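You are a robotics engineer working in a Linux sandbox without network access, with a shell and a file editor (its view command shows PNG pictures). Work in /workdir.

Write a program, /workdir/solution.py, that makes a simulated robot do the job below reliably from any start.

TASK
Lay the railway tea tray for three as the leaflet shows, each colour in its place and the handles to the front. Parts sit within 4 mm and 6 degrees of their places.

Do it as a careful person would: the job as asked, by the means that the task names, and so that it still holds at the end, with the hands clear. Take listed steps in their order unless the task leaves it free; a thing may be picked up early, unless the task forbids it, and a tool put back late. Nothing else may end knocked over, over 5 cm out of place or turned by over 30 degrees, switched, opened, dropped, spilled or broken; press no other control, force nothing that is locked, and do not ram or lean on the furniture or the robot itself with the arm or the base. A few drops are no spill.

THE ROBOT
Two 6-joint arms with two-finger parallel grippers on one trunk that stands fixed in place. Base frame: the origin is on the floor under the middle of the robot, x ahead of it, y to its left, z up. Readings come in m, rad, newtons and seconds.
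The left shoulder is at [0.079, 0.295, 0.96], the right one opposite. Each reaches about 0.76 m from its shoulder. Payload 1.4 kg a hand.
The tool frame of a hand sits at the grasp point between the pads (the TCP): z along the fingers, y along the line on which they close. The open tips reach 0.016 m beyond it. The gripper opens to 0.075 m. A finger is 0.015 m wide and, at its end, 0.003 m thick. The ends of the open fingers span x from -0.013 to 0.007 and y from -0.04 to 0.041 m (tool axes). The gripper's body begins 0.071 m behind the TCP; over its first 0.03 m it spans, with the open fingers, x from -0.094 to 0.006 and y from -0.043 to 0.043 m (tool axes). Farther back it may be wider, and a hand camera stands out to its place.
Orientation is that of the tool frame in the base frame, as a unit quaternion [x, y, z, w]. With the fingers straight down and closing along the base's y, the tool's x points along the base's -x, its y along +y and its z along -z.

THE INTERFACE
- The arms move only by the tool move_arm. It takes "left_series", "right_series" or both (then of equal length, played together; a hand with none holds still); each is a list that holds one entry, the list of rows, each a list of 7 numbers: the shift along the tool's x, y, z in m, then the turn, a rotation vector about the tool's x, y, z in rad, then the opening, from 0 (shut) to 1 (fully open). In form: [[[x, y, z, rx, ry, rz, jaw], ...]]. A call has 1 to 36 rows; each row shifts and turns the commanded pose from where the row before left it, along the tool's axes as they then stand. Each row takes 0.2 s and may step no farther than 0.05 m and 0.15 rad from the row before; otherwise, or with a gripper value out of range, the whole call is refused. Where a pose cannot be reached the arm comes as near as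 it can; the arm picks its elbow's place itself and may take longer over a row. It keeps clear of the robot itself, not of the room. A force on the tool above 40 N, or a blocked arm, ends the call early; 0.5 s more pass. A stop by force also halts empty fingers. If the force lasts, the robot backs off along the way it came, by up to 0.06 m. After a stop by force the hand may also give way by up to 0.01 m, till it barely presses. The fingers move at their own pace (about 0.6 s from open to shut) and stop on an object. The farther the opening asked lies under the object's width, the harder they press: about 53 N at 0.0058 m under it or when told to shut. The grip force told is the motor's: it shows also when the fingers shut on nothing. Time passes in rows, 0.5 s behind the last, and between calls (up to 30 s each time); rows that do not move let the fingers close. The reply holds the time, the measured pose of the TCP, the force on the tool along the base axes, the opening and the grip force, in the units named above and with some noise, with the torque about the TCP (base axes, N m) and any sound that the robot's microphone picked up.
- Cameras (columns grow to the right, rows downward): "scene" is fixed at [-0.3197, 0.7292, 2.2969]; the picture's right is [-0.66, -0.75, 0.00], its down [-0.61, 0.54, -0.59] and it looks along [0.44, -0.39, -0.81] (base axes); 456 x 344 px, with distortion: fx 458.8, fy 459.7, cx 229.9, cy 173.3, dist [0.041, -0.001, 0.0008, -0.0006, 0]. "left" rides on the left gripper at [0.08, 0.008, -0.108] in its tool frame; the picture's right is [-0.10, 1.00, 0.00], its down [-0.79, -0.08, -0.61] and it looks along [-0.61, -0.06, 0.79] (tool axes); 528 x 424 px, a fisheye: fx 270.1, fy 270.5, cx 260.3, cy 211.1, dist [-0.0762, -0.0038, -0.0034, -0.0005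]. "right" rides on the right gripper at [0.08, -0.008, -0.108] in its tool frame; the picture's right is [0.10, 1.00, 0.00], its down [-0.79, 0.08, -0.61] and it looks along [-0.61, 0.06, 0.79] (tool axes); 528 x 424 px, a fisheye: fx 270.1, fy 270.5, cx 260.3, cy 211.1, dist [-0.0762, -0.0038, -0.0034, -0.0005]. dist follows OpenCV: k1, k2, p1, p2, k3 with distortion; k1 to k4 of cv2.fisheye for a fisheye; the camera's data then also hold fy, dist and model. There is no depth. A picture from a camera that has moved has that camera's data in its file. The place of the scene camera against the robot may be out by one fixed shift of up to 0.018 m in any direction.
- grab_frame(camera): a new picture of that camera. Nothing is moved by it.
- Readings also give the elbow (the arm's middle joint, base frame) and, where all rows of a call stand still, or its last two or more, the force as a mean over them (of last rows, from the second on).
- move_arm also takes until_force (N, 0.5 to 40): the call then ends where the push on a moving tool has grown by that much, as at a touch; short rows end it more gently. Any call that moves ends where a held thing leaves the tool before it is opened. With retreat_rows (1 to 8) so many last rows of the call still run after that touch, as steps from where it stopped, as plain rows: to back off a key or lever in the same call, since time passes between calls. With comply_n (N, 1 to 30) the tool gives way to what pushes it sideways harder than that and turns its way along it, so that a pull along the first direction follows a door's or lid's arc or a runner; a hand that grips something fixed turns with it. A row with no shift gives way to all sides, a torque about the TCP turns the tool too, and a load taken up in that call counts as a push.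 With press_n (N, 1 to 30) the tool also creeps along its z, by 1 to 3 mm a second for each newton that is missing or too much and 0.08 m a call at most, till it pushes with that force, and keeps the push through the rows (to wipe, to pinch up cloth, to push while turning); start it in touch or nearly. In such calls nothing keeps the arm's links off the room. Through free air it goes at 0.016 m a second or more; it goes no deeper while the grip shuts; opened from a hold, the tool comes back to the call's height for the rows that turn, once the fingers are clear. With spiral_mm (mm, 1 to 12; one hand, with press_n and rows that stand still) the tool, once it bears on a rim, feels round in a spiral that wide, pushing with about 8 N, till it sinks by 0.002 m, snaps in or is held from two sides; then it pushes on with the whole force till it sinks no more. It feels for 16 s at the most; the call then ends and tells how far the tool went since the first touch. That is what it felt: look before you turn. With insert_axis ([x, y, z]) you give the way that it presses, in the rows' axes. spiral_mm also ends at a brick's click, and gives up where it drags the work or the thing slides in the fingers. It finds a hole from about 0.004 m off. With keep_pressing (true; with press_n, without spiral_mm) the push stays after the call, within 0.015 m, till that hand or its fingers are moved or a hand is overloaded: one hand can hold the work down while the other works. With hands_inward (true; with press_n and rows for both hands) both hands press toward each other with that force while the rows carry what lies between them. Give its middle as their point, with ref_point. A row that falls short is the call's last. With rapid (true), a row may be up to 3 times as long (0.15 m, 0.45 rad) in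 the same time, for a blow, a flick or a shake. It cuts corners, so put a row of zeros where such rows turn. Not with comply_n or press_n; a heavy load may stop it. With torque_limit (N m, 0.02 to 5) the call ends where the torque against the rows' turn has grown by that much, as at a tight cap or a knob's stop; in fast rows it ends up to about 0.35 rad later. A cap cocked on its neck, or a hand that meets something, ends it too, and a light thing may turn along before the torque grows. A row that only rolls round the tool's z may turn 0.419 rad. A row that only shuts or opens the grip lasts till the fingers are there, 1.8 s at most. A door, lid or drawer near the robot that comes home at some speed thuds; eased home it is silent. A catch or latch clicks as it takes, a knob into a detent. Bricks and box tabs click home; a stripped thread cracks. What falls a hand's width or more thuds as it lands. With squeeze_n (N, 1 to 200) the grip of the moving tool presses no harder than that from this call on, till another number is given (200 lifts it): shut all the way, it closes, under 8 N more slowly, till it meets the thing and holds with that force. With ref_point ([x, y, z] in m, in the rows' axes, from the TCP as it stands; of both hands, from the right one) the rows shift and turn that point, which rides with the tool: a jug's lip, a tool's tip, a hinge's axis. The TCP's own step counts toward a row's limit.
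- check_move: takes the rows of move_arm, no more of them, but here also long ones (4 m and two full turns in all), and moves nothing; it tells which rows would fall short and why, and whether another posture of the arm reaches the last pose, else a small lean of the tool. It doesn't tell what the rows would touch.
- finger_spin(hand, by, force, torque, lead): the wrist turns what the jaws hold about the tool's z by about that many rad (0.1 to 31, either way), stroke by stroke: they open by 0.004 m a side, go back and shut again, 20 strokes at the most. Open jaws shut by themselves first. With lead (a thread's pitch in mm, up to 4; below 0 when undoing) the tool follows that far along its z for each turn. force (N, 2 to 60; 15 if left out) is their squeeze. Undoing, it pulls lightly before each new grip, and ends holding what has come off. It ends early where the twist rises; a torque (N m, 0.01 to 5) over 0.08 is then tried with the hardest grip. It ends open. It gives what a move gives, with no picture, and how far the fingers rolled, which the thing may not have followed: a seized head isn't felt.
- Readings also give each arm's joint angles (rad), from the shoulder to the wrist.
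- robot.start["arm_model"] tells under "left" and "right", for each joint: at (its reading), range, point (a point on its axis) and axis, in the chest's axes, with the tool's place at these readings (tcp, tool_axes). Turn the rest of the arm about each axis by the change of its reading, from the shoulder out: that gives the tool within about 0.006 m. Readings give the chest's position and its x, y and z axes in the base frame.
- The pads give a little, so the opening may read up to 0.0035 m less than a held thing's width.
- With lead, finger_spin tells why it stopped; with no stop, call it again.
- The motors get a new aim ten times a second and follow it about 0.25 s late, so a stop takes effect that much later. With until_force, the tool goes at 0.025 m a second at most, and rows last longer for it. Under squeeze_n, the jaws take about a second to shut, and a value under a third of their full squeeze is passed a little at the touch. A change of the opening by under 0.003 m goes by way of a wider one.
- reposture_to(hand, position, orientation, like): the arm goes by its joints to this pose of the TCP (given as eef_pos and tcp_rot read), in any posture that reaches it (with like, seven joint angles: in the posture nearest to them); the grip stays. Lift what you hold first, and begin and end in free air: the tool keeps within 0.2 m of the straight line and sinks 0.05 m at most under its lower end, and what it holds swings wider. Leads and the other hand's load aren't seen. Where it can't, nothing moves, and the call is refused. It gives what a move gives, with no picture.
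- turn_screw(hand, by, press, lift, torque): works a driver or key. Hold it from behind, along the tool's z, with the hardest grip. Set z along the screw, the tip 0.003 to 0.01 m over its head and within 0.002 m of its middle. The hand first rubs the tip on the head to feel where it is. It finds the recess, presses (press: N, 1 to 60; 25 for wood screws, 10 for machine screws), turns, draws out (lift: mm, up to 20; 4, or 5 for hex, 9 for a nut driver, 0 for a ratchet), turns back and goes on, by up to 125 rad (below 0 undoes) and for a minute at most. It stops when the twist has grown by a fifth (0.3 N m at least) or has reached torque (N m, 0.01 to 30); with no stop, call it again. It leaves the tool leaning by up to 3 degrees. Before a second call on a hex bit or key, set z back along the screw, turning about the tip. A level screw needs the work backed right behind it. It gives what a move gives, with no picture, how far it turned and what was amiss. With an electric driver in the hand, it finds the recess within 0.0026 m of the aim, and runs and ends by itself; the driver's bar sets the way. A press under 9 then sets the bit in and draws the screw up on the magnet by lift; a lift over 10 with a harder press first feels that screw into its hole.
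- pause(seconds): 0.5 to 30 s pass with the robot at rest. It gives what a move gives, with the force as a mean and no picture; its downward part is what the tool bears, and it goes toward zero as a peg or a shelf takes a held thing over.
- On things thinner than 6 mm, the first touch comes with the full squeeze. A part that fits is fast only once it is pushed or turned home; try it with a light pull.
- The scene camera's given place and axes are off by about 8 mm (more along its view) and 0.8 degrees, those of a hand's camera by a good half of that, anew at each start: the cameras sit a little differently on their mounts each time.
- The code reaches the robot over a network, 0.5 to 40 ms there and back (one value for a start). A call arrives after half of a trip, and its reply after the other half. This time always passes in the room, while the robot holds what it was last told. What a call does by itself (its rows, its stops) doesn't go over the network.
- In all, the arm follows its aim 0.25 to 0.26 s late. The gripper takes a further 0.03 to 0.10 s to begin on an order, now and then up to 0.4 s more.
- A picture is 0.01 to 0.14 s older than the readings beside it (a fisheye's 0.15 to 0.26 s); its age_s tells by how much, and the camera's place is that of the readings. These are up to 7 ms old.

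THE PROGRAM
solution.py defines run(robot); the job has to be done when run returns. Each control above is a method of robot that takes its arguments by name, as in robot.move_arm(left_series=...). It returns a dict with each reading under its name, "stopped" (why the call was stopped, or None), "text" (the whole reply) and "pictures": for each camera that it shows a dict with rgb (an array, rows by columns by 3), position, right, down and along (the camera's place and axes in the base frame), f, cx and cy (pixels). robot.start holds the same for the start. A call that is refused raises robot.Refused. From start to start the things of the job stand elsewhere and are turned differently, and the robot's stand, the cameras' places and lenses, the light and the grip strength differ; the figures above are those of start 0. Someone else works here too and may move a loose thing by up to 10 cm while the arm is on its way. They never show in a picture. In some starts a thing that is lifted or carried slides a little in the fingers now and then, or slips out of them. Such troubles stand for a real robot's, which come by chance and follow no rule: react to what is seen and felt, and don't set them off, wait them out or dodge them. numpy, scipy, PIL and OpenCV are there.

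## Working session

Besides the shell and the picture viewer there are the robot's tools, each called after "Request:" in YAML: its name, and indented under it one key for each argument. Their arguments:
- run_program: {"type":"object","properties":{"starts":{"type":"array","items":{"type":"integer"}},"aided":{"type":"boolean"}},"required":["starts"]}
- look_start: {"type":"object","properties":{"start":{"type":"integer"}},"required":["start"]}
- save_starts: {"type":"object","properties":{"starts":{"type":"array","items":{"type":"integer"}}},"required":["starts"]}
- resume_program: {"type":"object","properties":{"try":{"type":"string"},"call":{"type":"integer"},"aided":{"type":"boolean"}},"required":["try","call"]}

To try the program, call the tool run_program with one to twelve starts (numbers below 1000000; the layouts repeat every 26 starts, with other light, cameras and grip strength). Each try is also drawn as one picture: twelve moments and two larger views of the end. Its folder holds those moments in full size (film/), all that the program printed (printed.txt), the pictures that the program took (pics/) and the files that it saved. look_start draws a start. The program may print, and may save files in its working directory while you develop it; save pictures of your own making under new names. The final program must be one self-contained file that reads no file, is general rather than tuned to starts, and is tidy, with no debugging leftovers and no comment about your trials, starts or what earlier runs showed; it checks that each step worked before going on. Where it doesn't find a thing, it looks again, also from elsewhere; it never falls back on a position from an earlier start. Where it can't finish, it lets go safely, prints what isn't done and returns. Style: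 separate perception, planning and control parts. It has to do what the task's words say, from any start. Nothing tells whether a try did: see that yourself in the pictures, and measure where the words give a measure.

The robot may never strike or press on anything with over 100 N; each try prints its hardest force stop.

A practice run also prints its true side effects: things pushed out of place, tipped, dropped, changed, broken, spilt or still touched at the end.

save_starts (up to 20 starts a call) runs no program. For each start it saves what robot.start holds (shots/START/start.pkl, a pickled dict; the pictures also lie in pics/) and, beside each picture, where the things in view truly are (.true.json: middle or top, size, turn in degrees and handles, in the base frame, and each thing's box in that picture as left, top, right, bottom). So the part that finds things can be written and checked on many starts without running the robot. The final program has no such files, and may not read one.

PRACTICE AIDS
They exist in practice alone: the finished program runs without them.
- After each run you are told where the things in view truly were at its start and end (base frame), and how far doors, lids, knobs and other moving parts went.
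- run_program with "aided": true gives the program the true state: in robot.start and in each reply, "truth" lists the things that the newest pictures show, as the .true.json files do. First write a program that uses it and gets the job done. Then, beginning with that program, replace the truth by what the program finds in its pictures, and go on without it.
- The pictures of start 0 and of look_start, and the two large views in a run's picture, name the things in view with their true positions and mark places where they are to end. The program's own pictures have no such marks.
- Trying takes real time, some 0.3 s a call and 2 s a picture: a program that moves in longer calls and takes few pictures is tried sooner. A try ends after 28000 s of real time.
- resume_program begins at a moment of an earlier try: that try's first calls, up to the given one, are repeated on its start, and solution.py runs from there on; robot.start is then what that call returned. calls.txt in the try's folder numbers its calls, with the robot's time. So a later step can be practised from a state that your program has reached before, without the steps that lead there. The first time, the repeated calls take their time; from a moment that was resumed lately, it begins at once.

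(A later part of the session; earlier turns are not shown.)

```bash
cd /workdir && cat src/k_plan.py src/l_moves.py
```

```text
# ---------------------------------------------------------------------------
# Planning: hand poses and the ways between them
# ---------------------------------------------------------------------------

def hand_pose(position, facing, lean):
    """Fingers down and closing level, the camera behind them, leaned forward by lean."""
    return pose(position, Z * facing) @ turned(Y, np.pi - lean)


def facing_of(tools):
    return np.arctan2(-tools[..., 0, 1], tools[..., 1, 1])


def underside(frames):
    """The height of a part's lowest point, or a little less."""
    return frames[..., 2, 3] - PART_RADIUS * np.sin(tilt_of(frames))


def bearing(side, position):
    offset = np.asarray(position) - arm_base(side)
    return np.arctan2(offset[..., 1], offset[..., 0])


def within_range(joints, margin):
    return ((joints > JOINT_LOW + margin) & (joints < JOINT_HIGH - margin)).all(axis=-1)


def straight_path(start, goal, step):
    whole = inverse(start) @ goal
    count = int(max(length(whole[:3, 3]) / step, length(turn_of(whole)) / 0.1)) + 1
    return [between(start, goal, (index + 1) / count) for index in range(count)]


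def swing_path(side, start, goal):
    """A way round the arm's base on which what the hand holds stays upright."""
    ends = []
    for tool in (start, goal):
        swing, facing = bearing(side, tool[:3, 3]), facing_of(tool)
        ends.append(([length((tool[:3, 3] - arm_base(side))[:2]), tool[2, 3], swing, wrapped(facing - swing)],
                     inverse(pose(tool[:3, 3], Z * facing)) @ tool))
    (first, first_lean), (last, last_lean) = ends
    change = np.subtract(last, first)
    way = length(change[:3] * [1, 1, max(first[0], last[0])])
    turn = np.hypot(change[2] + change[3], length(turn_of(inverse(first_lean) @ last_lean)))
    count = int(1.3 * max(way / 0.04, turn / 0.13)) + 2
    path = []
    for time in np.linspace(0, 1, count + 1)[1:]:
        share = time - 0.3 * np.sin(2 * np.pi * time) / (2 * np.pi)
        radius, height, swing, twist = first + share * change
        position = [*(arm_base(side)[:2] + radius * np.array([np.cos(swing), np.sin(swing)])), height]
        path.append(pose(position, Z * (swing + twist)) @ between(first_lean, last_lean, share))
    return path


def polar_pose(side, radius, swing, height, twist, lean):
    """A hand pose about the arm's base; swing and twist, in degrees, count outward."""
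    swing, twist = np.array([swing, twist]) * DEG * SIDES[side]
    x, y = arm_base(side)[:2] + radius * np.array([np.cos(swing), np.sin(swing)])
    return hand_pose((x, y, height), swing + twist, lean * DEG)


def drawn_in(side, tool, radius):
    """The pose moved toward the arm's base till it is within this radius of it."""
    offset = (tool[:3, 3] - arm_base(side)) * [1, 1, 0]
    return pose(unit(offset) * min(0, radius - length(offset))) @ tool


# Balls (x, y, z, radius) that fill the open hand, its camera and the wrist, in the tool frame.
HAND_BALLS = mm((0, 39, 11, 5), (0, 41, -3, 7), (0, 43, -20, 8), (-20, 40, -20, 7), (-3, 52, -52, 12),
                (-26, 46, -45, 10), (-48, 42, -55, 8), (-10, 20, -88, 18), (-45, 20, -88, 18), (-78, 25, -88, 18),
                (-25, 48, -85, 16), (-44, 0, -130, 38), (30, 0, -118, 14), (60, 0, -115, 14), (86, 7, -116, 22),
                (-44, 35, -175, 38), (-85, 0, -175, 38))
HAND_BALLS = np.unique(np.vstack([HAND_BALLS, HAND_BALLS * [1, -1, 1, 1]]), axis=0)
# Boxes round the robot's own parts, as the left hand finds them.
SHELF, PEDESTAL = ([-1, -0.425, 0.79], [0.168, 0.425, 0.86]), ([-1, 0.245, 0.8], [0.11, 0.355, 0.985])
OTHER_ARM, OTHER_HAND = ([-1, -0.6, 0.8], [0.16, -0.24, 2]), ([0, -0.6, 1.0], [0.4, -0.34, 2])
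UPPER_ARM_RADIUS = 0.05
PARKED = (0.27, 35, 1.03, 0, 12)
CRUISE = TABLE_Z + 0.15  # the height of a carried part's foot


def box_gap(points, low, high):
    beyond = np.maximum(low - points, points - high)
    return length(np.maximum(beyond, 0)) + np.minimum(beyond.max(axis=-1), 0)


def hand_balls(tools):
    return np.einsum("...ij,nj->...ni", tools[..., :3, :3], HAND_BALLS[:, :3]) + tools[..., None, :3, 3]


def robot_gap(side, joints, points):
    """How far points of a hand are from the robot's frame, from their own upper arm and from the parked arm."""
    shoulder = pose(arm_base(side)) @ turned(Z, joints[..., 0]) @ pose(SHOULDER * X) @ turned(Y, joints[..., 1])
    local = (points - shoulder[..., None, :3, 3]) @ shoulder[..., :3, :3]
    gaps = [box_gap(points * [1, SIDES[side], 1], *box) for box in (SHELF, PEDESTAL, OTHER_ARM, OTHER_HAND)]
    return np.min([*gaps, box_gap(local, 0 * Z, UPPER_ARM * Z) - UPPER_ARM_RADIUS], axis=0)


class Obstacles:
    """Distances to what stands on the table, some parts aside."""

    def __init__(self, scene, but=()):
        self.tray, self.leaflet = scene.tray, scene.leaflet
        self.posts = [post for part in scene.parts if part not in but and not part.lost for post in part.posts]

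    def gap(self, points):
        gap = box_gap(carry(inverse(self.tray), points), [*-TRAY_HALF, -1], [*TRAY_HALF, 0.026])
        for x, y, top, radius in self.posts:
            aside, above = np.hypot(points[..., 0] - x, points[..., 1] - y) - radius, points[..., 2] - top
            gap = np.minimum(gap, np.where((aside > 0) & (above > 0), np.hypot(aside, above), np.maximum(aside, above)))
        if self.leaflet is None:
            local, half = carry(inverse(self.tray), points) - X * 0.11, LEAFLET_HALF + 0.1
        else:
            local, half = carry(inverse(self.leaflet), points), LEAFLET_HALF
        stand = box_gap(local, [0, -half, -1], [LEAFLET_DEPTH, half, LEAFLET_RISE[2]])
        return np.minimum(gap, np.maximum(stand, local @ np.cross(unit(LEAFLET_RISE), Y)) - 0.005)

    def hand_gap(self, errors, tools):
        """How near a hand at these poses comes to anything; the robot keeps off itself by its readings."""
        joints = np.nan_to_num(errors.motor_joints(tools))
        balls, as_read = hand_balls(tools), hand_balls(tool_pose(errors.side, joints))
        gaps = [self.gap(balls), balls[..., 2] - TABLE_Z + 0.005,
                robot_gap(errors.side, joints, balls), robot_gap(errors.side, joints, as_read)]
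        return (np.min(gaps, axis=0) - HAND_BALLS[:, 3]).min(axis=-1)


def slack(errors, tools):
    """How far, in rad, the arm stays from its joints' ends and from a straight elbow."""
    joints = errors.motor_joints(tools)
    ends = np.minimum(joints - JOINT_LOW, JOINT_HIGH - joints).min(axis=-1)
    return np.nan_to_num(np.minimum(ends, (joints[..., 2] - STRAIGHT_ELBOW) / 3), nan=-1)


def perch(errors, tool, height):
    """A pose above this one that the arm can reach at that height."""
    above = lifted(tool, max(0, height - tool[2, 3]))
    outward = unit((above[:3, 3] - arm_base(errors.side)) * [1, 1, 0])
    options = np.array([pose(outward * way) @ above for way in mm(0, -10, -20, -30, -40)])
    return options[np.minimum(slack(errors, options), 0.12).argmax()]


def route(errors, start, goal, obstacles, load=None):
    """A clear way between two poses, drawn in or raised as need be; load is a held part's pose in the hand."""
    side = errors.side
    for rise, radius in itertools.product((0, 0.05, 0.1), (1, 0.65, 0.58, 0.52, 0.46, 0.4, 0.33)):
        stops = [start, *(lifted(drawn_in(side, end, radius), rise) for end in (start, goal)), goal]
        path = [tool for first, last in itertools.pairwise(stops) if not np.allclose(first, last)
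                for tool in swing_path(side, first, last)] or [goal]
        tools = np.array([start, *path])
        gaps = obstacles.hand_gap(errors, tools)
        if load is not None:
            feet = np.array([carry(tool @ load, spokes(8) * PART_RADIUS) for tool in tools])
            gaps = np.minimum(gaps, obstacles.gap(feet).min(axis=1))
        if slack(errors, tools[1:]).min() > 0.03 and gaps.min() > min(0.025, gaps[0], gaps[-1]) - 0.004:
            return path
    return None


def round_tray(side, tray):
    """Polar poses for close looks at the tray from different sides."""
    swing = bearing(side, tray[:3, 3]) / DEG * SIDES[side]
    radius = min(length((tray[:3, 3] - arm_base(side))[:2]), 0.52)
    return [(radius - 0.04, swing + 15, 0.93, -55, 20), (radius, swing, 0.92, 0, 30),
            (radius - 0.05, swing - 10, 0.95, 45, 18)]


def viewpoints(errors, place, obstacles):
    """Hand poses from which the camera has a good look at a place, the best first, with their costs."""
    tools, costs = [], []
    for twist, lean, slant, way in itertools.product((0, -30, 30, -60, 60), range(-10, 51, 10), (12, 22), (0.26, 0.33, 0.42)):
        tool = hand_pose((0, 0, 0), bearing(errors.side, place) + twist * DEG, lean * DEG)
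        sight = (tool @ turned(Y, -slant * DEG))[:3, 2]
        tools.append(pose(place - sight * way - (tool @ errors.mount)[:3, 3]) @ tool)
        costs.append(10 * way + abs(lean + slant - 35) / 25 + abs(twist) / 100 + (slant < 20) / 4)
    tools = np.array(tools)
    good = (slack(errors, tools) > 0.12) & (obstacles.hand_gap(errors, tools) > 0.03) & (tools[:, 2, 3] > CRUISE + 0.01)
    return [(costs[index], tools[index]) for index in np.argsort(costs) if good[index]]


# ---------------------------------------------------------------------------
# Planning: which hand takes a part how, and where it puts it
# ---------------------------------------------------------------------------

FACINGS = np.arange(0, 360, 10) * DEG
LEANS = np.array([-38, -30, -20, -10, 0, 10, 20, 30, 38, 46, 54, 62, 69, 75]) * DEG
GRIPS = np.array([[hand_pose(0 * Z, facing, lean) for lean in LEANS] for facing in FACINGS])
SIDE_GRIPS = np.array([hand_pose(0 * Z, (90 - 90 * sign + roll) * DEG, sign * lean * DEG)
                       for sign in (1, -1) for roll in (-28, -14, 0, 14, 28) for lean in range(30, 145, 6)])
CLEAR_OF_HANDLE = np.abs(np.sin(FACINGS))[:, None] < np.where(LEANS < 50 * DEG, 0.7, 0.4)
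PINCHES = mm(0, 10, 16, 21, 25)  # ever nearer the fingertips, for a part that is out of reach otherwise
RELAY_COST = 2.0


@dataclass
class Transfer:
    part: Part
    side: str
    grip: np.ndarray  # the tool's pose in the part's frame
    goal: np.ndarray  # the part's pose when it is put down
    cost: float
    final: bool = False  # into its seat, or else onto the table to be gripped anew


def grips_on(shape, turns, pinch):
    """The tool's poses, with these turns, in the frame of a part that it holds."""
    return pose(Z * shape.grip) @ turns @ pose(-Z * max(pinch, shape.pinch))


def straight_lift(shape, frames):
    """How far a part has to go straight up to be clear of what it stands in."""
    return 0.03 if np.min(underside(frames)) < TABLE_Z + 0.005 else shape.sink + 0.02


def grip_costs(errors, shape, frames, grips, obstacles):
    """How awkward each grip is on a part at this pose, or at each of many."""
    tools = frames @ grips
    inward = unit((arm_base(errors.side) - tools[..., :3, 3]) * [1, 1, 0])
    room = np.min([slack(errors, shifted(tools, shift)) for shift in
                   (0 * Z, Z * straight_lift(shape, frames), Z * (CRUISE - np.min(underside(frames))) + inward * 0.03)], 0)
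    twist = wrapped(facing_of(tools) - bearing(errors.side, tools[..., :3, 3]))
    lean = np.arctan2(-tools[..., 2, 0], -tools[..., 2, 2])
    costs = (((lean - 15 * DEG) / (35 * DEG)) ** 2 + 0.3 * twist ** 2 + 4 * tools[..., 2, 1] ** 2
             + 3 * np.exp(-np.abs(room) / 0.12))
    good = room > 0.06
    if obstacles and good.any():
        gaps = obstacles.hand_gap(errors, tools[good])
        costs[good] += np.where(gaps > 0.004, 4 * np.exp(-np.abs(gaps) / 0.008), np.inf)
    return np.where(good, costs, np.inf)


def handle_costs(shape):
    if shape is not HOLDER:
        return 0
    return np.where(CLEAR_OF_HANDLE, np.sin(FACINGS)[:, None] ** 2, np.inf)


def by_turn(costs):
    """Costs by hand, turn of the part about its axis, facing and lean, from those of the unturned part."""
    return np.stack([np.roll(costs, -turn, axis=1) for turn in range(len(FACINGS))], axis=1)


def cheapest(transfers):
    return min((transfer for transfer in transfers if transfer and np.isfinite(transfer.cost)),
               key=lambda transfer: transfer.cost, default=None)


class Planner:
    """Plans the next move of one part, as if the ignored parts were not there."""

    def __init__(self, scene, part, ignored=()):
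        self.scene, self.part, self.shape = scene, part, part.shape
        self.ignored = [part, *ignored]
        self.obstacles = Obstacles(scene, but=scene.stack_at(part.frame) + self.ignored)

    def costs(self, frames, grips, obstacles=None):
        return np.array([grip_costs(errors, self.shape, frames, grips, obstacles)
                         for errors in self.scene.calibration.errors.values()])

    def taking_costs(self, grips):
        """The costs of gripping the part where it is; they are higher for grips like those that failed."""
        costs = self.costs(self.part.stance, grips, self.obstacles)
        for side, tool in self.part.failures:
            unlike = ((self.part.stance @ grips - tool) ** 2).sum(axis=(-2, -1))
            costs[list(SIDES).index(side)] += 2 * np.exp(-unlike / 0.15)
        return costs[:, None]

    def free_spots(self, cell):
        spots = self.scene.ground(cell, margin=0.05).reshape(-1, 3)
        room = 0.075 if self.shape is HOLDER or self.part.is_lying else 0.055
        spots = spots[(self.obstacles.gap(spots) > room) & (spots[:, 0] < 0.7)]
        return spots[self.scene.is_table(spots)]

    def pick(self, costs, grips, goal, final=False):
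        """The best transfer in a table of costs by hand, turn at the goal, facing and lean."""
        side, turn, facing, lean = np.unravel_index(costs.argmin(), costs.shape)
        return Transfer(self.part, list(SIDES)[side], grips[facing, lean], goal @ turned(Z, FACINGS[turn]),
                        costs.min(), final)

    def best_spot(self, spots, grips, total, best=None):
        """The best transfer to one of these spots; total gives its whole costs from those at the spot."""
        def by_way_of(spot, obstacles=None):
            return self.pick(total(by_turn(self.costs(pose(spot), grips, obstacles))), grips, pose(spot))

        for hope in sorted(map(by_way_of, spots), key=lambda transfer: transfer.cost):
            if hope.cost < (best.cost if best else np.inf):
                best = cheapest([best, by_way_of(hope.goal[:3, 3], self.obstacles)])
        return best

    def toward(self, seat, pinch):
        """A move of the standing part: to its seat, or to a free spot from which it gets there."""
        grips, goal = grips_on(self.shape, GRIPS, pinch), self.scene.goal_for(seat)
        taking = self.taking_costs(grips) + handle_costs(self.shape)
        beside_goal = Obstacles(self.scene, but=self.scene.stack_at(goal) + self.ignored)
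        seating = 1.5 * by_turn(self.costs(goal, grips, beside_goal))
        seating[..., (LEANS < -15 * DEG) | (LEANS > 50 * DEG)] += RELAY_COST  # the camera would see too little
        if self.shape is HOLDER:
            seating = seating[:, :1]
        direct = self.pick(taking + seating, grips, goal, final=True)
        onward = seating.min(axis=1, keepdims=True) + handle_costs(self.shape) + RELAY_COST
        if direct.cost <= taking.min() + onward.min():
            return cheapest([direct])
        return self.best_spot(self.free_spots(0.025), grips, best=cheapest([direct]),
                              total=lambda there: taking + there + (there + onward).min(axis=(0, 2, 3))[:, None, None])

    def away_from(self, places):
        """A move of the standing part to a free spot that is well clear of these places."""
        grips, spots = grips_on(self.shape, GRIPS, 0), self.free_spots(0.04)
        taking = self.taking_costs(grips) + handle_costs(self.shape)
        clear = length((spots[:, None] - places)[..., :2]).min(axis=1) > 0.2
        return self.best_spot(spots[clear], grips, lambda there: taking + there)

    def righting(self):
        """A move of the part that lies on its side: stood up on a free spot, or laid where that can be done."""
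        grips = grips_on(self.shape, SIDE_GRIPS, 0.007)
        places = np.array([pose(spot, Z * turn) for spot in self.free_spots(0.05) for turn in FACINGS[::3]])
        if not places.size:
            return None
        goals = np.array([places, places @ self.shape.lying])
        standing, lying = (self.costs(frames[:, None], grips, self.obstacles) for frames in goals)
        standing += 3 * length((places - self.scene.tray)[:, None, :2, 3])
        onward = (lying + standing.min(axis=1, keepdims=True)).min(axis=(0, 2))[:, None] + RELAY_COST
        costs = self.taking_costs(grips) + np.array([standing, lying + onward])
        laid, side, place, grip = np.unravel_index(costs.argmin(), costs.shape)
        return cheapest([Transfer(self.part, list(SIDES)[side], grips[grip], goals[laid, place], costs.min())])


def plan_move(scene, part, seat, ignored=()):
    """The next move of a part on its way to a seat, or None."""
    planner = Planner(scene, part, ignored)
    if part.is_lying:
        return planner.righting()
    return next(filter(None, (planner.toward(seat, pinch) for pinch in PINCHES)), None)


def plan_clearing(scene, part, seat):
    """A move that takes another loose part out of this one's way, or None."""
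    for other in sorted(scene.known(but=part), key=lambda other: length(other.middle - part.middle))[:4]:
        if other.seat is None and plan_move(scene, part, seat, [other]):
            planner, places = Planner(scene, other), [part.middle, other.middle, scene.goal_for(seat)[:3, 3]]
            transfer = planner.righting() if other.is_lying else planner.away_from(np.array(places))
            if transfer:
                return transfer
    return None


def centred(in_hand):
    """A part's pose in the tool frame once the closing fingers have pushed it into their middle."""
    result = pose(turn=np.cross(in_hand[:3, 2], in_hand[:3, 2] * [1, 0, 1])) @ in_hand
    result[1, 3] = 0
    return result


def release_height(shape, in_hand):
    """How high over its seat a part is let go, so that neither it nor a fingertip presses a loose fit aside."""
    tips = carry(inverse(in_hand), FINGER[1:3])[:, 2]
    return 0 if shape.is_close_fit else np.clip(shape.sink - tips.min(), 0.001, 0.006)


def entry_stages(shape, ahead):
    """The poses, in its seat's frame, through which a part is lowered.

    A close fit is entered with the far edge dipped: that edge finds the hole
    first and is brought up to its wall, so that the rest can follow.
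    """
    if not shape.is_close_fit:
        return [pose(Z * (shape.sink + 0.004)), pose(Z * 0.014)]
    dip = np.cross(Z, ahead) * 4 * DEG
    return [pose(-ahead * 0.0012 + Z * (shape.sink + 0.005), dip), pose(-ahead * 0.001 + Z * shape.sink, dip),
            pose(ahead * 0.0012 + Z * (shape.sink - 0.002), dip), pose(ahead * 0.0005 + Z * 0.002, dip / 2)]
```

```bash
cd /workdir && cat src/m_control.py src/c_arm.py && cat dev/build.sh dev/rec.py dev/mklay.py dev/sub.py
```

```text
# ---------------------------------------------------------------------------
# Control: moving one hand to true poses despite soft, sticking joints
# ---------------------------------------------------------------------------

class Setback(Exception):
    """A step did not go as planned."""


class Friction:
    """A Kalman filter on how far each joint trails its command.

    The values are each joint's sag, and the half width of the band in which it
    sticks. The strain, from -1 to 1, tells where in that band the command lies.
    """
    USUAL = np.array([0, -4, -2, -1, 0, 0] + [4, 14, 8, 7, 5, 5]) / 1000
    SPREAD = np.array([1.5, 5, 5, 4, 2.5, 2] + [1.2, 3, 2, 2, 1.5, 1.5]) / 1000
    DRIFT = np.array([1.2, 2, 2.5, 2.5, 1.5, 1] + [0] * 6) / 1000  # from one move to the next
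    NOISE = np.array([0.015, 0.015, 0.015, 0.0005])  # of the tool's three axes and its position

    def __init__(self):
        self.values, self.covariance = self.USUAL.copy(), np.diag(self.SPREAD ** 2)
        self.strain = np.zeros(6)

    @property
    def lag(self):
        return self.values[:6] + self.strain * self.values[6:]

    def forget(self, share):
        kept = (1 - share) ** np.repeat([1, 0.2], 6)
        self.values = self.USUAL + kept * (self.values - self.USUAL)
        self.covariance = np.outer(kept, kept) * self.covariance + np.diag((1 - kept ** 2) * self.SPREAD ** 2)

    def turn(self, change):
        self.strain = np.clip(self.strain + change / 0.002, -1, 1)
        self.forget(1 - np.exp(-np.abs(change).max()))

    def learn(self, side, command, joints, tip):
        tips = tool_pose(side, joints + 1e-5 * np.eye(7, 6)) @ pose(tip)
        slopes = ((tips[:6] - tips[6]) / self.NOISE).reshape(6, -1) / 1e-5
        effect = np.hstack([np.eye(6), np.diag(self.strain)])
        covariance = self.covariance + np.diag(self.DRIFT ** 2)
        gain = covariance @ effect.T @ np.linalg.inv(effect @ covariance @ effect.T
                                                     + np.linalg.inv(slopes @ slopes.T + np.eye(6)))
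        self.values = self.values + gain @ (command - joints - self.lag)
        self.covariance = covariance - gain @ effect @ covariance


class Hand:
    ROW_SHIFT, ROW_TURN, MOST_ROWS = 0.045, 0.14, 36

    def __init__(self, robot, side, calibration):
        self.robot, self.side, self.calibration = robot, side, calibration
        self.lens = Fisheye(robot.start["pictures"][side])
        self.joints, self.heading = None, np.zeros(6)
        self.read(robot.start)
        self.command = self.joints.copy()
        self.aim = self.tool
        self.adrift = True  # the robot's own command is not known
        self.jaw = 1.0
        self.friction = Friction()
        self.tip = np.zeros(3)  # the point of the tool frame that has to be placed well

    @property
    def errors(self):
        return self.calibration.errors[self.side]

    @property
    def tool(self):
        """Where the tool really is."""
        return self.errors.true_tool(self.joints, self.heading)

    def call(self, control, **arguments):
        try:
            return getattr(self.robot, control)(**arguments)
        except self.robot.Refused as refusal:
            raise Setback(f"the robot refused a call: {refusal}") from refusal

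    def read(self, reply):
        self.position = np.array(reply[f"{self.side}_eef_pos"])
        self.angles = list(reply[f"{self.side}_joint angles"])
        self.opening = reply[f"{self.side}_opening"]
        self.force = np.array(reply.get(f"{self.side}_mean force", reply[f"{self.side}_wrist_force"]))
        joints = joints_for(self.side, pose(self.position, Rotation.from_quat(reply[f"{self.side}_tcp_rot"]).as_rotvec()))
        if np.isnan(joints).any():
            angles = np.delete(self.angles, 2) - np.array([0, 0, 1, 0, 1, 0]) * np.pi / 2
            joints = angles * np.where([1, 0, 0, 0, 1, 1], SIDES[self.side] * np.array([-1, 1, 1, 1, 1, -1]), 1)
        if self.joints is not None:
            self.heading = np.clip(self.heading + (joints - self.joints) / np.maximum(BACKLASH, 0.002), -1, 1)
        self.joints = joints

    def look(self):
        picture = self.call("grab_frame", camera=self.side)["pictures"][self.side]
        read = pose(self.position)
        axes = np.stack([picture["right"], picture["down"], picture["along"]], axis=1)
        read[:3, :3] = axes @ self.errors.designed_mount[:3, :3].T
        joints = joints_for(self.side, read)
        joints = self.joints if np.isnan(joints).any() else joints
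        return View(picture["rgb"], self.lens, self.errors, joints, self.heading, self.opening)

    def send(self, commands, rest=1, **options):
        """Runs through these joint commands, then stands still for some rows."""
        rows, last = [], tool_pose(self.side, self.command)
        for command in commands:
            goal = tool_pose(self.side, command)
            whole = inverse(last) @ goal
            count = int(max(length(whole[:3, 3]) / self.ROW_SHIFT, length(turn_of(whole)) / self.ROW_TURN)) + 1
            for stop in [between(last, goal, (index + 1) / count) for index in range(count)]:
                step, last = inverse(last) @ stop, stop
                rows.append([*step[:3, 3].tolist(), *turn_of(step).tolist(), self.jaw])
            self.command = command
        rows += [[0.0] * 6 + [self.jaw]] * rest
        for first in range(0, len(rows), self.MOST_ROWS):
            try:
                reply = self.call("move_arm", **{f"{self.side}_series": [rows[first:first + self.MOST_ROWS]]}, **options)
                self.read(reply)
                if reply["stopped"] or "out of reach" in reply["text"]:
                    raise Setback(f"the {self.side} arm stopped: {reply['stopped'] or 'out of reach'}")
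            except Setback:
                self.command, self.aim, self.adrift = self.joints.copy(), self.tool, True
                raise

    def anchor(self):
        """Gives the arm its command as an absolute pose, since rows count from a command that a stop alters."""
        if self.adrift:
            goal = tool_pose(self.side, self.command)
            with suppress(Setback):
                self.read(self.call("reposture_to", hand=self.side, position=goal[:3, 3].tolist(), like=self.angles,
                                    orientation=Rotation.from_matrix(goal[:3, :3]).as_quat().tolist()))
                self.adrift = False

    def follow(self, tools, free=True, **options):
        """Moves through true tool poses, leading each joint by its lag; a free move ends out of touch."""
        path, friction = self.errors.motor_joints(np.array(tools)), self.friction
        if not within_range(path, -0.1).all():
            raise Setback(f"a pose is out of the {self.side} arm's reach")
        commands, last = [], self.command - friction.lag - BACKLASH * friction.strain
        for joints in path:
            friction.turn(joints - last)
            last = joints
            commands.append(np.clip(joints + BACKLASH * friction.strain + friction.lag, JOINT_LOW, JOINT_HIGH))
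        self.aim = tools[-1]
        self.send(commands, **options)
        if free:
            self.learn()

    def learn(self):
        joints = self.joints + BACKLASH * (self.friction.strain - self.heading)
        self.friction.learn(self.side, self.command, joints, self.tip)

    def glide(self, goal, step=0.02, **options):
        """Moves along a straight line."""
        self.follow(straight_path(self.aim, goal, step), **options)

    @property
    def miss(self):
        """How far the tip is from where it is meant to be."""
        return carry(self.tool, self.tip) - carry(self.aim, self.tip)

    def settle(self, level=0.0008, height=0.0015, tries=8):
        """Works off what friction left of the last move."""
        for _ in range(tries):
            if length(self.miss[:2]) < level and abs(self.miss[2]) < height:
                break
            self.follow([self.aim])

    def grip(self, opening, **options):
        self.jaw = float(np.clip(opening / FULL_OPENING, 0, 1))
        self.friction.forget(0.7)
        self.send([], rest=3, **options)


# ---------------------------------------------------------------------------
# The arm: kinematics, and how the real arm departs from them
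# ---------------------------------------------------------------------------

SIDES = {"left": 1, "right": -1}
UPPER_ARM = 0.264
FOREARM = np.array([0.245, 0, 0.06])
STRAIGHT_ELBOW = -np.arctan2(FOREARM[0], FOREARM[2])
WRIST = 0.074
SHOULDER = 0.02
LINKS = [(0, 0, 0), SHOULDER * X, UPPER_ARM * Z, FOREARM, WRIST * X, (0, 0, 0)]
JOINT_AXES = [Z, Y, Y, Y, Z, X]
JOINT_LOW = np.array([-2.58, -1.535, -1.535, -1.535, -1.535, -2.059])
JOINT_HIGH = np.array([2.58, 2.059, 1.483, 1.535, 1.535, 2.059])
TOOL = pose((0.1663, 0, -0.044), Y * np.pi / 2)
FULL_OPENING = 0.075
BACKLASH = np.array([0.0027, 0.0005, 0, 0.0002, 0.001, 0.001])


def arm_base(side):
    return np.array([0.06, 0.3 * SIDES[side], 0.96])


def tool_pose(side, joints):
    result = pose(arm_base(side))
    for link, axis, angles in zip(LINKS, JOINT_AXES, np.moveaxis(joints, -1, 0)):
        result = result @ pose(link) @ turned(axis, angles)
    return result @ TOOL


def joints_for(side, tools):
    """The joint angles for one or many tool poses; NaN where the arm is too short."""
    hand = tools @ inverse(TOOL)
    x, y, z = np.moveaxis(hand[..., :3, 3] - arm_base(side), -1, 0)
    swing = np.arctan2(y, x)
    cos, sin = np.cos(swing)[..., None], np.sin(swing)[..., None]
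    ahead = cos * hand[..., 0, :3] + sin * hand[..., 1, :3]
    aside = cos * hand[..., 1, :3] - sin * hand[..., 0, :3]
    pitch = np.arctan2(-hand[..., 2, 0], ahead[..., 0])
    yaw = np.arcsin(np.clip(aside[..., 0], -1, 1))
    roll = np.arctan2(-aside[..., 2], aside[..., 1])
    out = np.hypot(x, y) - SHOULDER - WRIST * np.cos(pitch)
    up = z + WRIST * np.sin(pitch)
    fore = length(FOREARM)
    stretch = (out ** 2 + up ** 2 - UPPER_ARM ** 2 - fore ** 2) / (2 * UPPER_ARM * fore)
    bend = np.arccos(np.where(np.abs(stretch) <= 1, stretch, np.nan))
    lift = np.arctan2(out, up) - np.arctan2(fore * np.sin(bend), UPPER_ARM + fore * stretch)
    elbow = bend + STRAIGHT_ELBOW
    return np.stack([swing, lift, elbow, pitch - lift - elbow, yaw, roll], axis=-1)


def camera_mount(side):
    """The hand camera's pose in the tool frame, as designed."""
    position = np.array([0.0798, 0.0077 * SIDES[side], -0.1078])
    along = unit(np.array([-0.6094, -0.0598 * SIDES[side], 0.7906]))
    right = unit(np.cross(along, Z))
    mount = pose(position)
    mount[:3, :3] = np.stack([right, np.cross(along, right), along], axis=1)
    return mount


class ArmErrors:
    """Turns what the motors read into where the tool and its camera really are.

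    The values are the shift and turn of the camera on its mount, an offset for
    each joint, the shift and lean of the arm's base, and the sag of the wrist.
    """
    USUAL = np.array([0] * 6 + [0, 0.012, 0, 0, 0, 0] + [0, 0, -0.004, 0, -0.015, 0.004])
    SPREAD = np.array([0.006] * 3 + [0.012] * 3 + [0.008, 0.015, 0.015, 0.045, 0.03, 0.02]
                      + [0.01] * 3 + [0.004, 0.008, 0.004])

    def __init__(self, side, values=USUAL):
        self.side = side
        self.values = np.array(values, float)
        shift, turn = self.values[:3], self.values[3:6]
        self.designed_mount = camera_mount(side)
        self.mount = pose(turn=turn) @ self.designed_mount
        self.mount[:3, 3] = self.designed_mount[:3, 3] + shift
        base = arm_base(side)
        self.footing = pose(base + self.values[12:15], [*self.values[15:17], 0]) @ pose(-base)

    def true_joints(self, joints, heading):
        """The angles of the links; heading tells which way each motor last turned."""
        result = joints + self.values[6:12] - BACKLASH * heading
        result[3] += self.values[17] * np.cos(joints[1:4].sum())
        return result

    def true_tool(self, joints, heading):
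        return self.footing @ tool_pose(self.side, self.true_joints(joints, heading))

    def motor_joints(self, tools):
        """The readings at which the tool really has these poses, backlash aside."""
        result = joints_for(self.side, inverse(self.footing) @ tools) - self.values[6:12]
        result[..., 3] -= self.values[17] * np.cos(result[..., 1:4].sum(axis=-1))
        return result


#!/bin/bash
# build.sh [extra files]: development build with the recorder
cd /workdir && cat src/*.py "$@" dev/rec.py > solution.py && python -c "import ast;ast.parse(open('solution.py').read())"


# ---- development recorder ----
import pickle as _pk, time as _time, builtins as _bi
_REC=[];_MOV=[];_ST={'t':0,'n':0}
def log(*a): _bi.print('[%4.0f #%d v%d]'%(_ST['t'],_ST['n'],len(_REC)-1),*a,file=open('log.txt','a'))
def print(*a): log('PRINT',*a)
np.set_printoptions(precision=1,suppress=True,linewidth=200)
class _Robot:
    def __init__(s,r): s.r=r;s.start=r.start;s.Refused=r.Refused;s.truth=r.start.get('truth')
    def __getattr__(s,n):
        def f(**k):
            r=getattr(s.r,n)(**k);s.last=r;_ST['n']+=1;_ST['t']=r.get('time_s',_ST['t']);s.truth=r.get('truth',s.truth)
            x=[l for l in r['text'].split('\n') if not l.startswith(('left_','right_','chest','time_s','taken','left joints allow','right joints allow','head pan'))]
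            if x or r['stopped']: log('REPLY',r['stopped'],x)
            return r
        return f
_look=Hand.look
def _look2(self):
    v=_look(self);v.number=len(_REC);J=_ST.get('job')
    st=None if J is None else dict(parts=[(None if p.frame is None else p.frame.copy(),p.missing,SEATS.index(p.seat) if p.seat else None) for p in J.scene.parts],held=J.scene.parts.index(J.held) if J.held else None,in_hand=J.in_hand,leaflet=J.scene.leaflet,nsurvey=len(J.scene.survey))
    _REC.append(dict(side=self.side,rgb=cv2.imencode('.png',self.robot.last['pictures'][self.side]['rgb'])[1],joints=v.joints,heading=v.heading,opening=v.opening,errors=self.errors.values,tray=self.calibration.tray,truth=self.robot.last.get('truth'),tag=_ST.get('tag'),t=_ST['t'],state=st,call=_ST['n']))
    return v
Hand.look=_look2
_send=Hand.send
def _send2(self,commands,*a,**k):
    d=dict(side=self.side,q0=self.joints,c0=self.command,cs=np.array(commands),opening=self.opening,opt=k)
    try: return _send(self,commands,*a,**k)
    finally: _MOV.append(dict(d,q1=self.joints,n=_ST['n'],force=self.force))
Hand.send=_send2
_init=Worker.__init__
def _init2(self,r): _init(self,r);_ST['job']=self
Worker.__init__=_init2
_run=run
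def run(robot):
    t=_time.process_time()
    try: _run(_Robot(robot))
    finally: log('END cpu %.0f'%(_time.process_time()-t));_pk.dump(_REC,open('rec.pkl','wb'));_pk.dump(_MOV,open('mov.pkl','wb'))
# layouts from aided runs
import pickle,json,sys,os
for run in sys.argv[1:]:
    s=int(run.split('start')[1])%26;R=pickle.load(open(run+'/rec.pkl','rb'));T={}
    for r in R[:16]:
        for t in r['truth'] or []: T.setdefault((t['name'],round(t['centre'][0],2),round(t['centre'][1],2)),t)
    if len(T)==13: json.dump(list(T.values()),open(f'/workdir/dev/lay/{s}.json','w'))
def sub(name,*pairs):
    import glob
    p=glob.glob(f'/workdir/src/{name}*.py')[0];s=open(p).read()
    for a,b in zip(pairs[::2],pairs[1::2]):
        assert s.count(a)==1,(name,s.count(a),a[:60])
        s=s.replace(a,b)
    open(p,'w').write(s)
```

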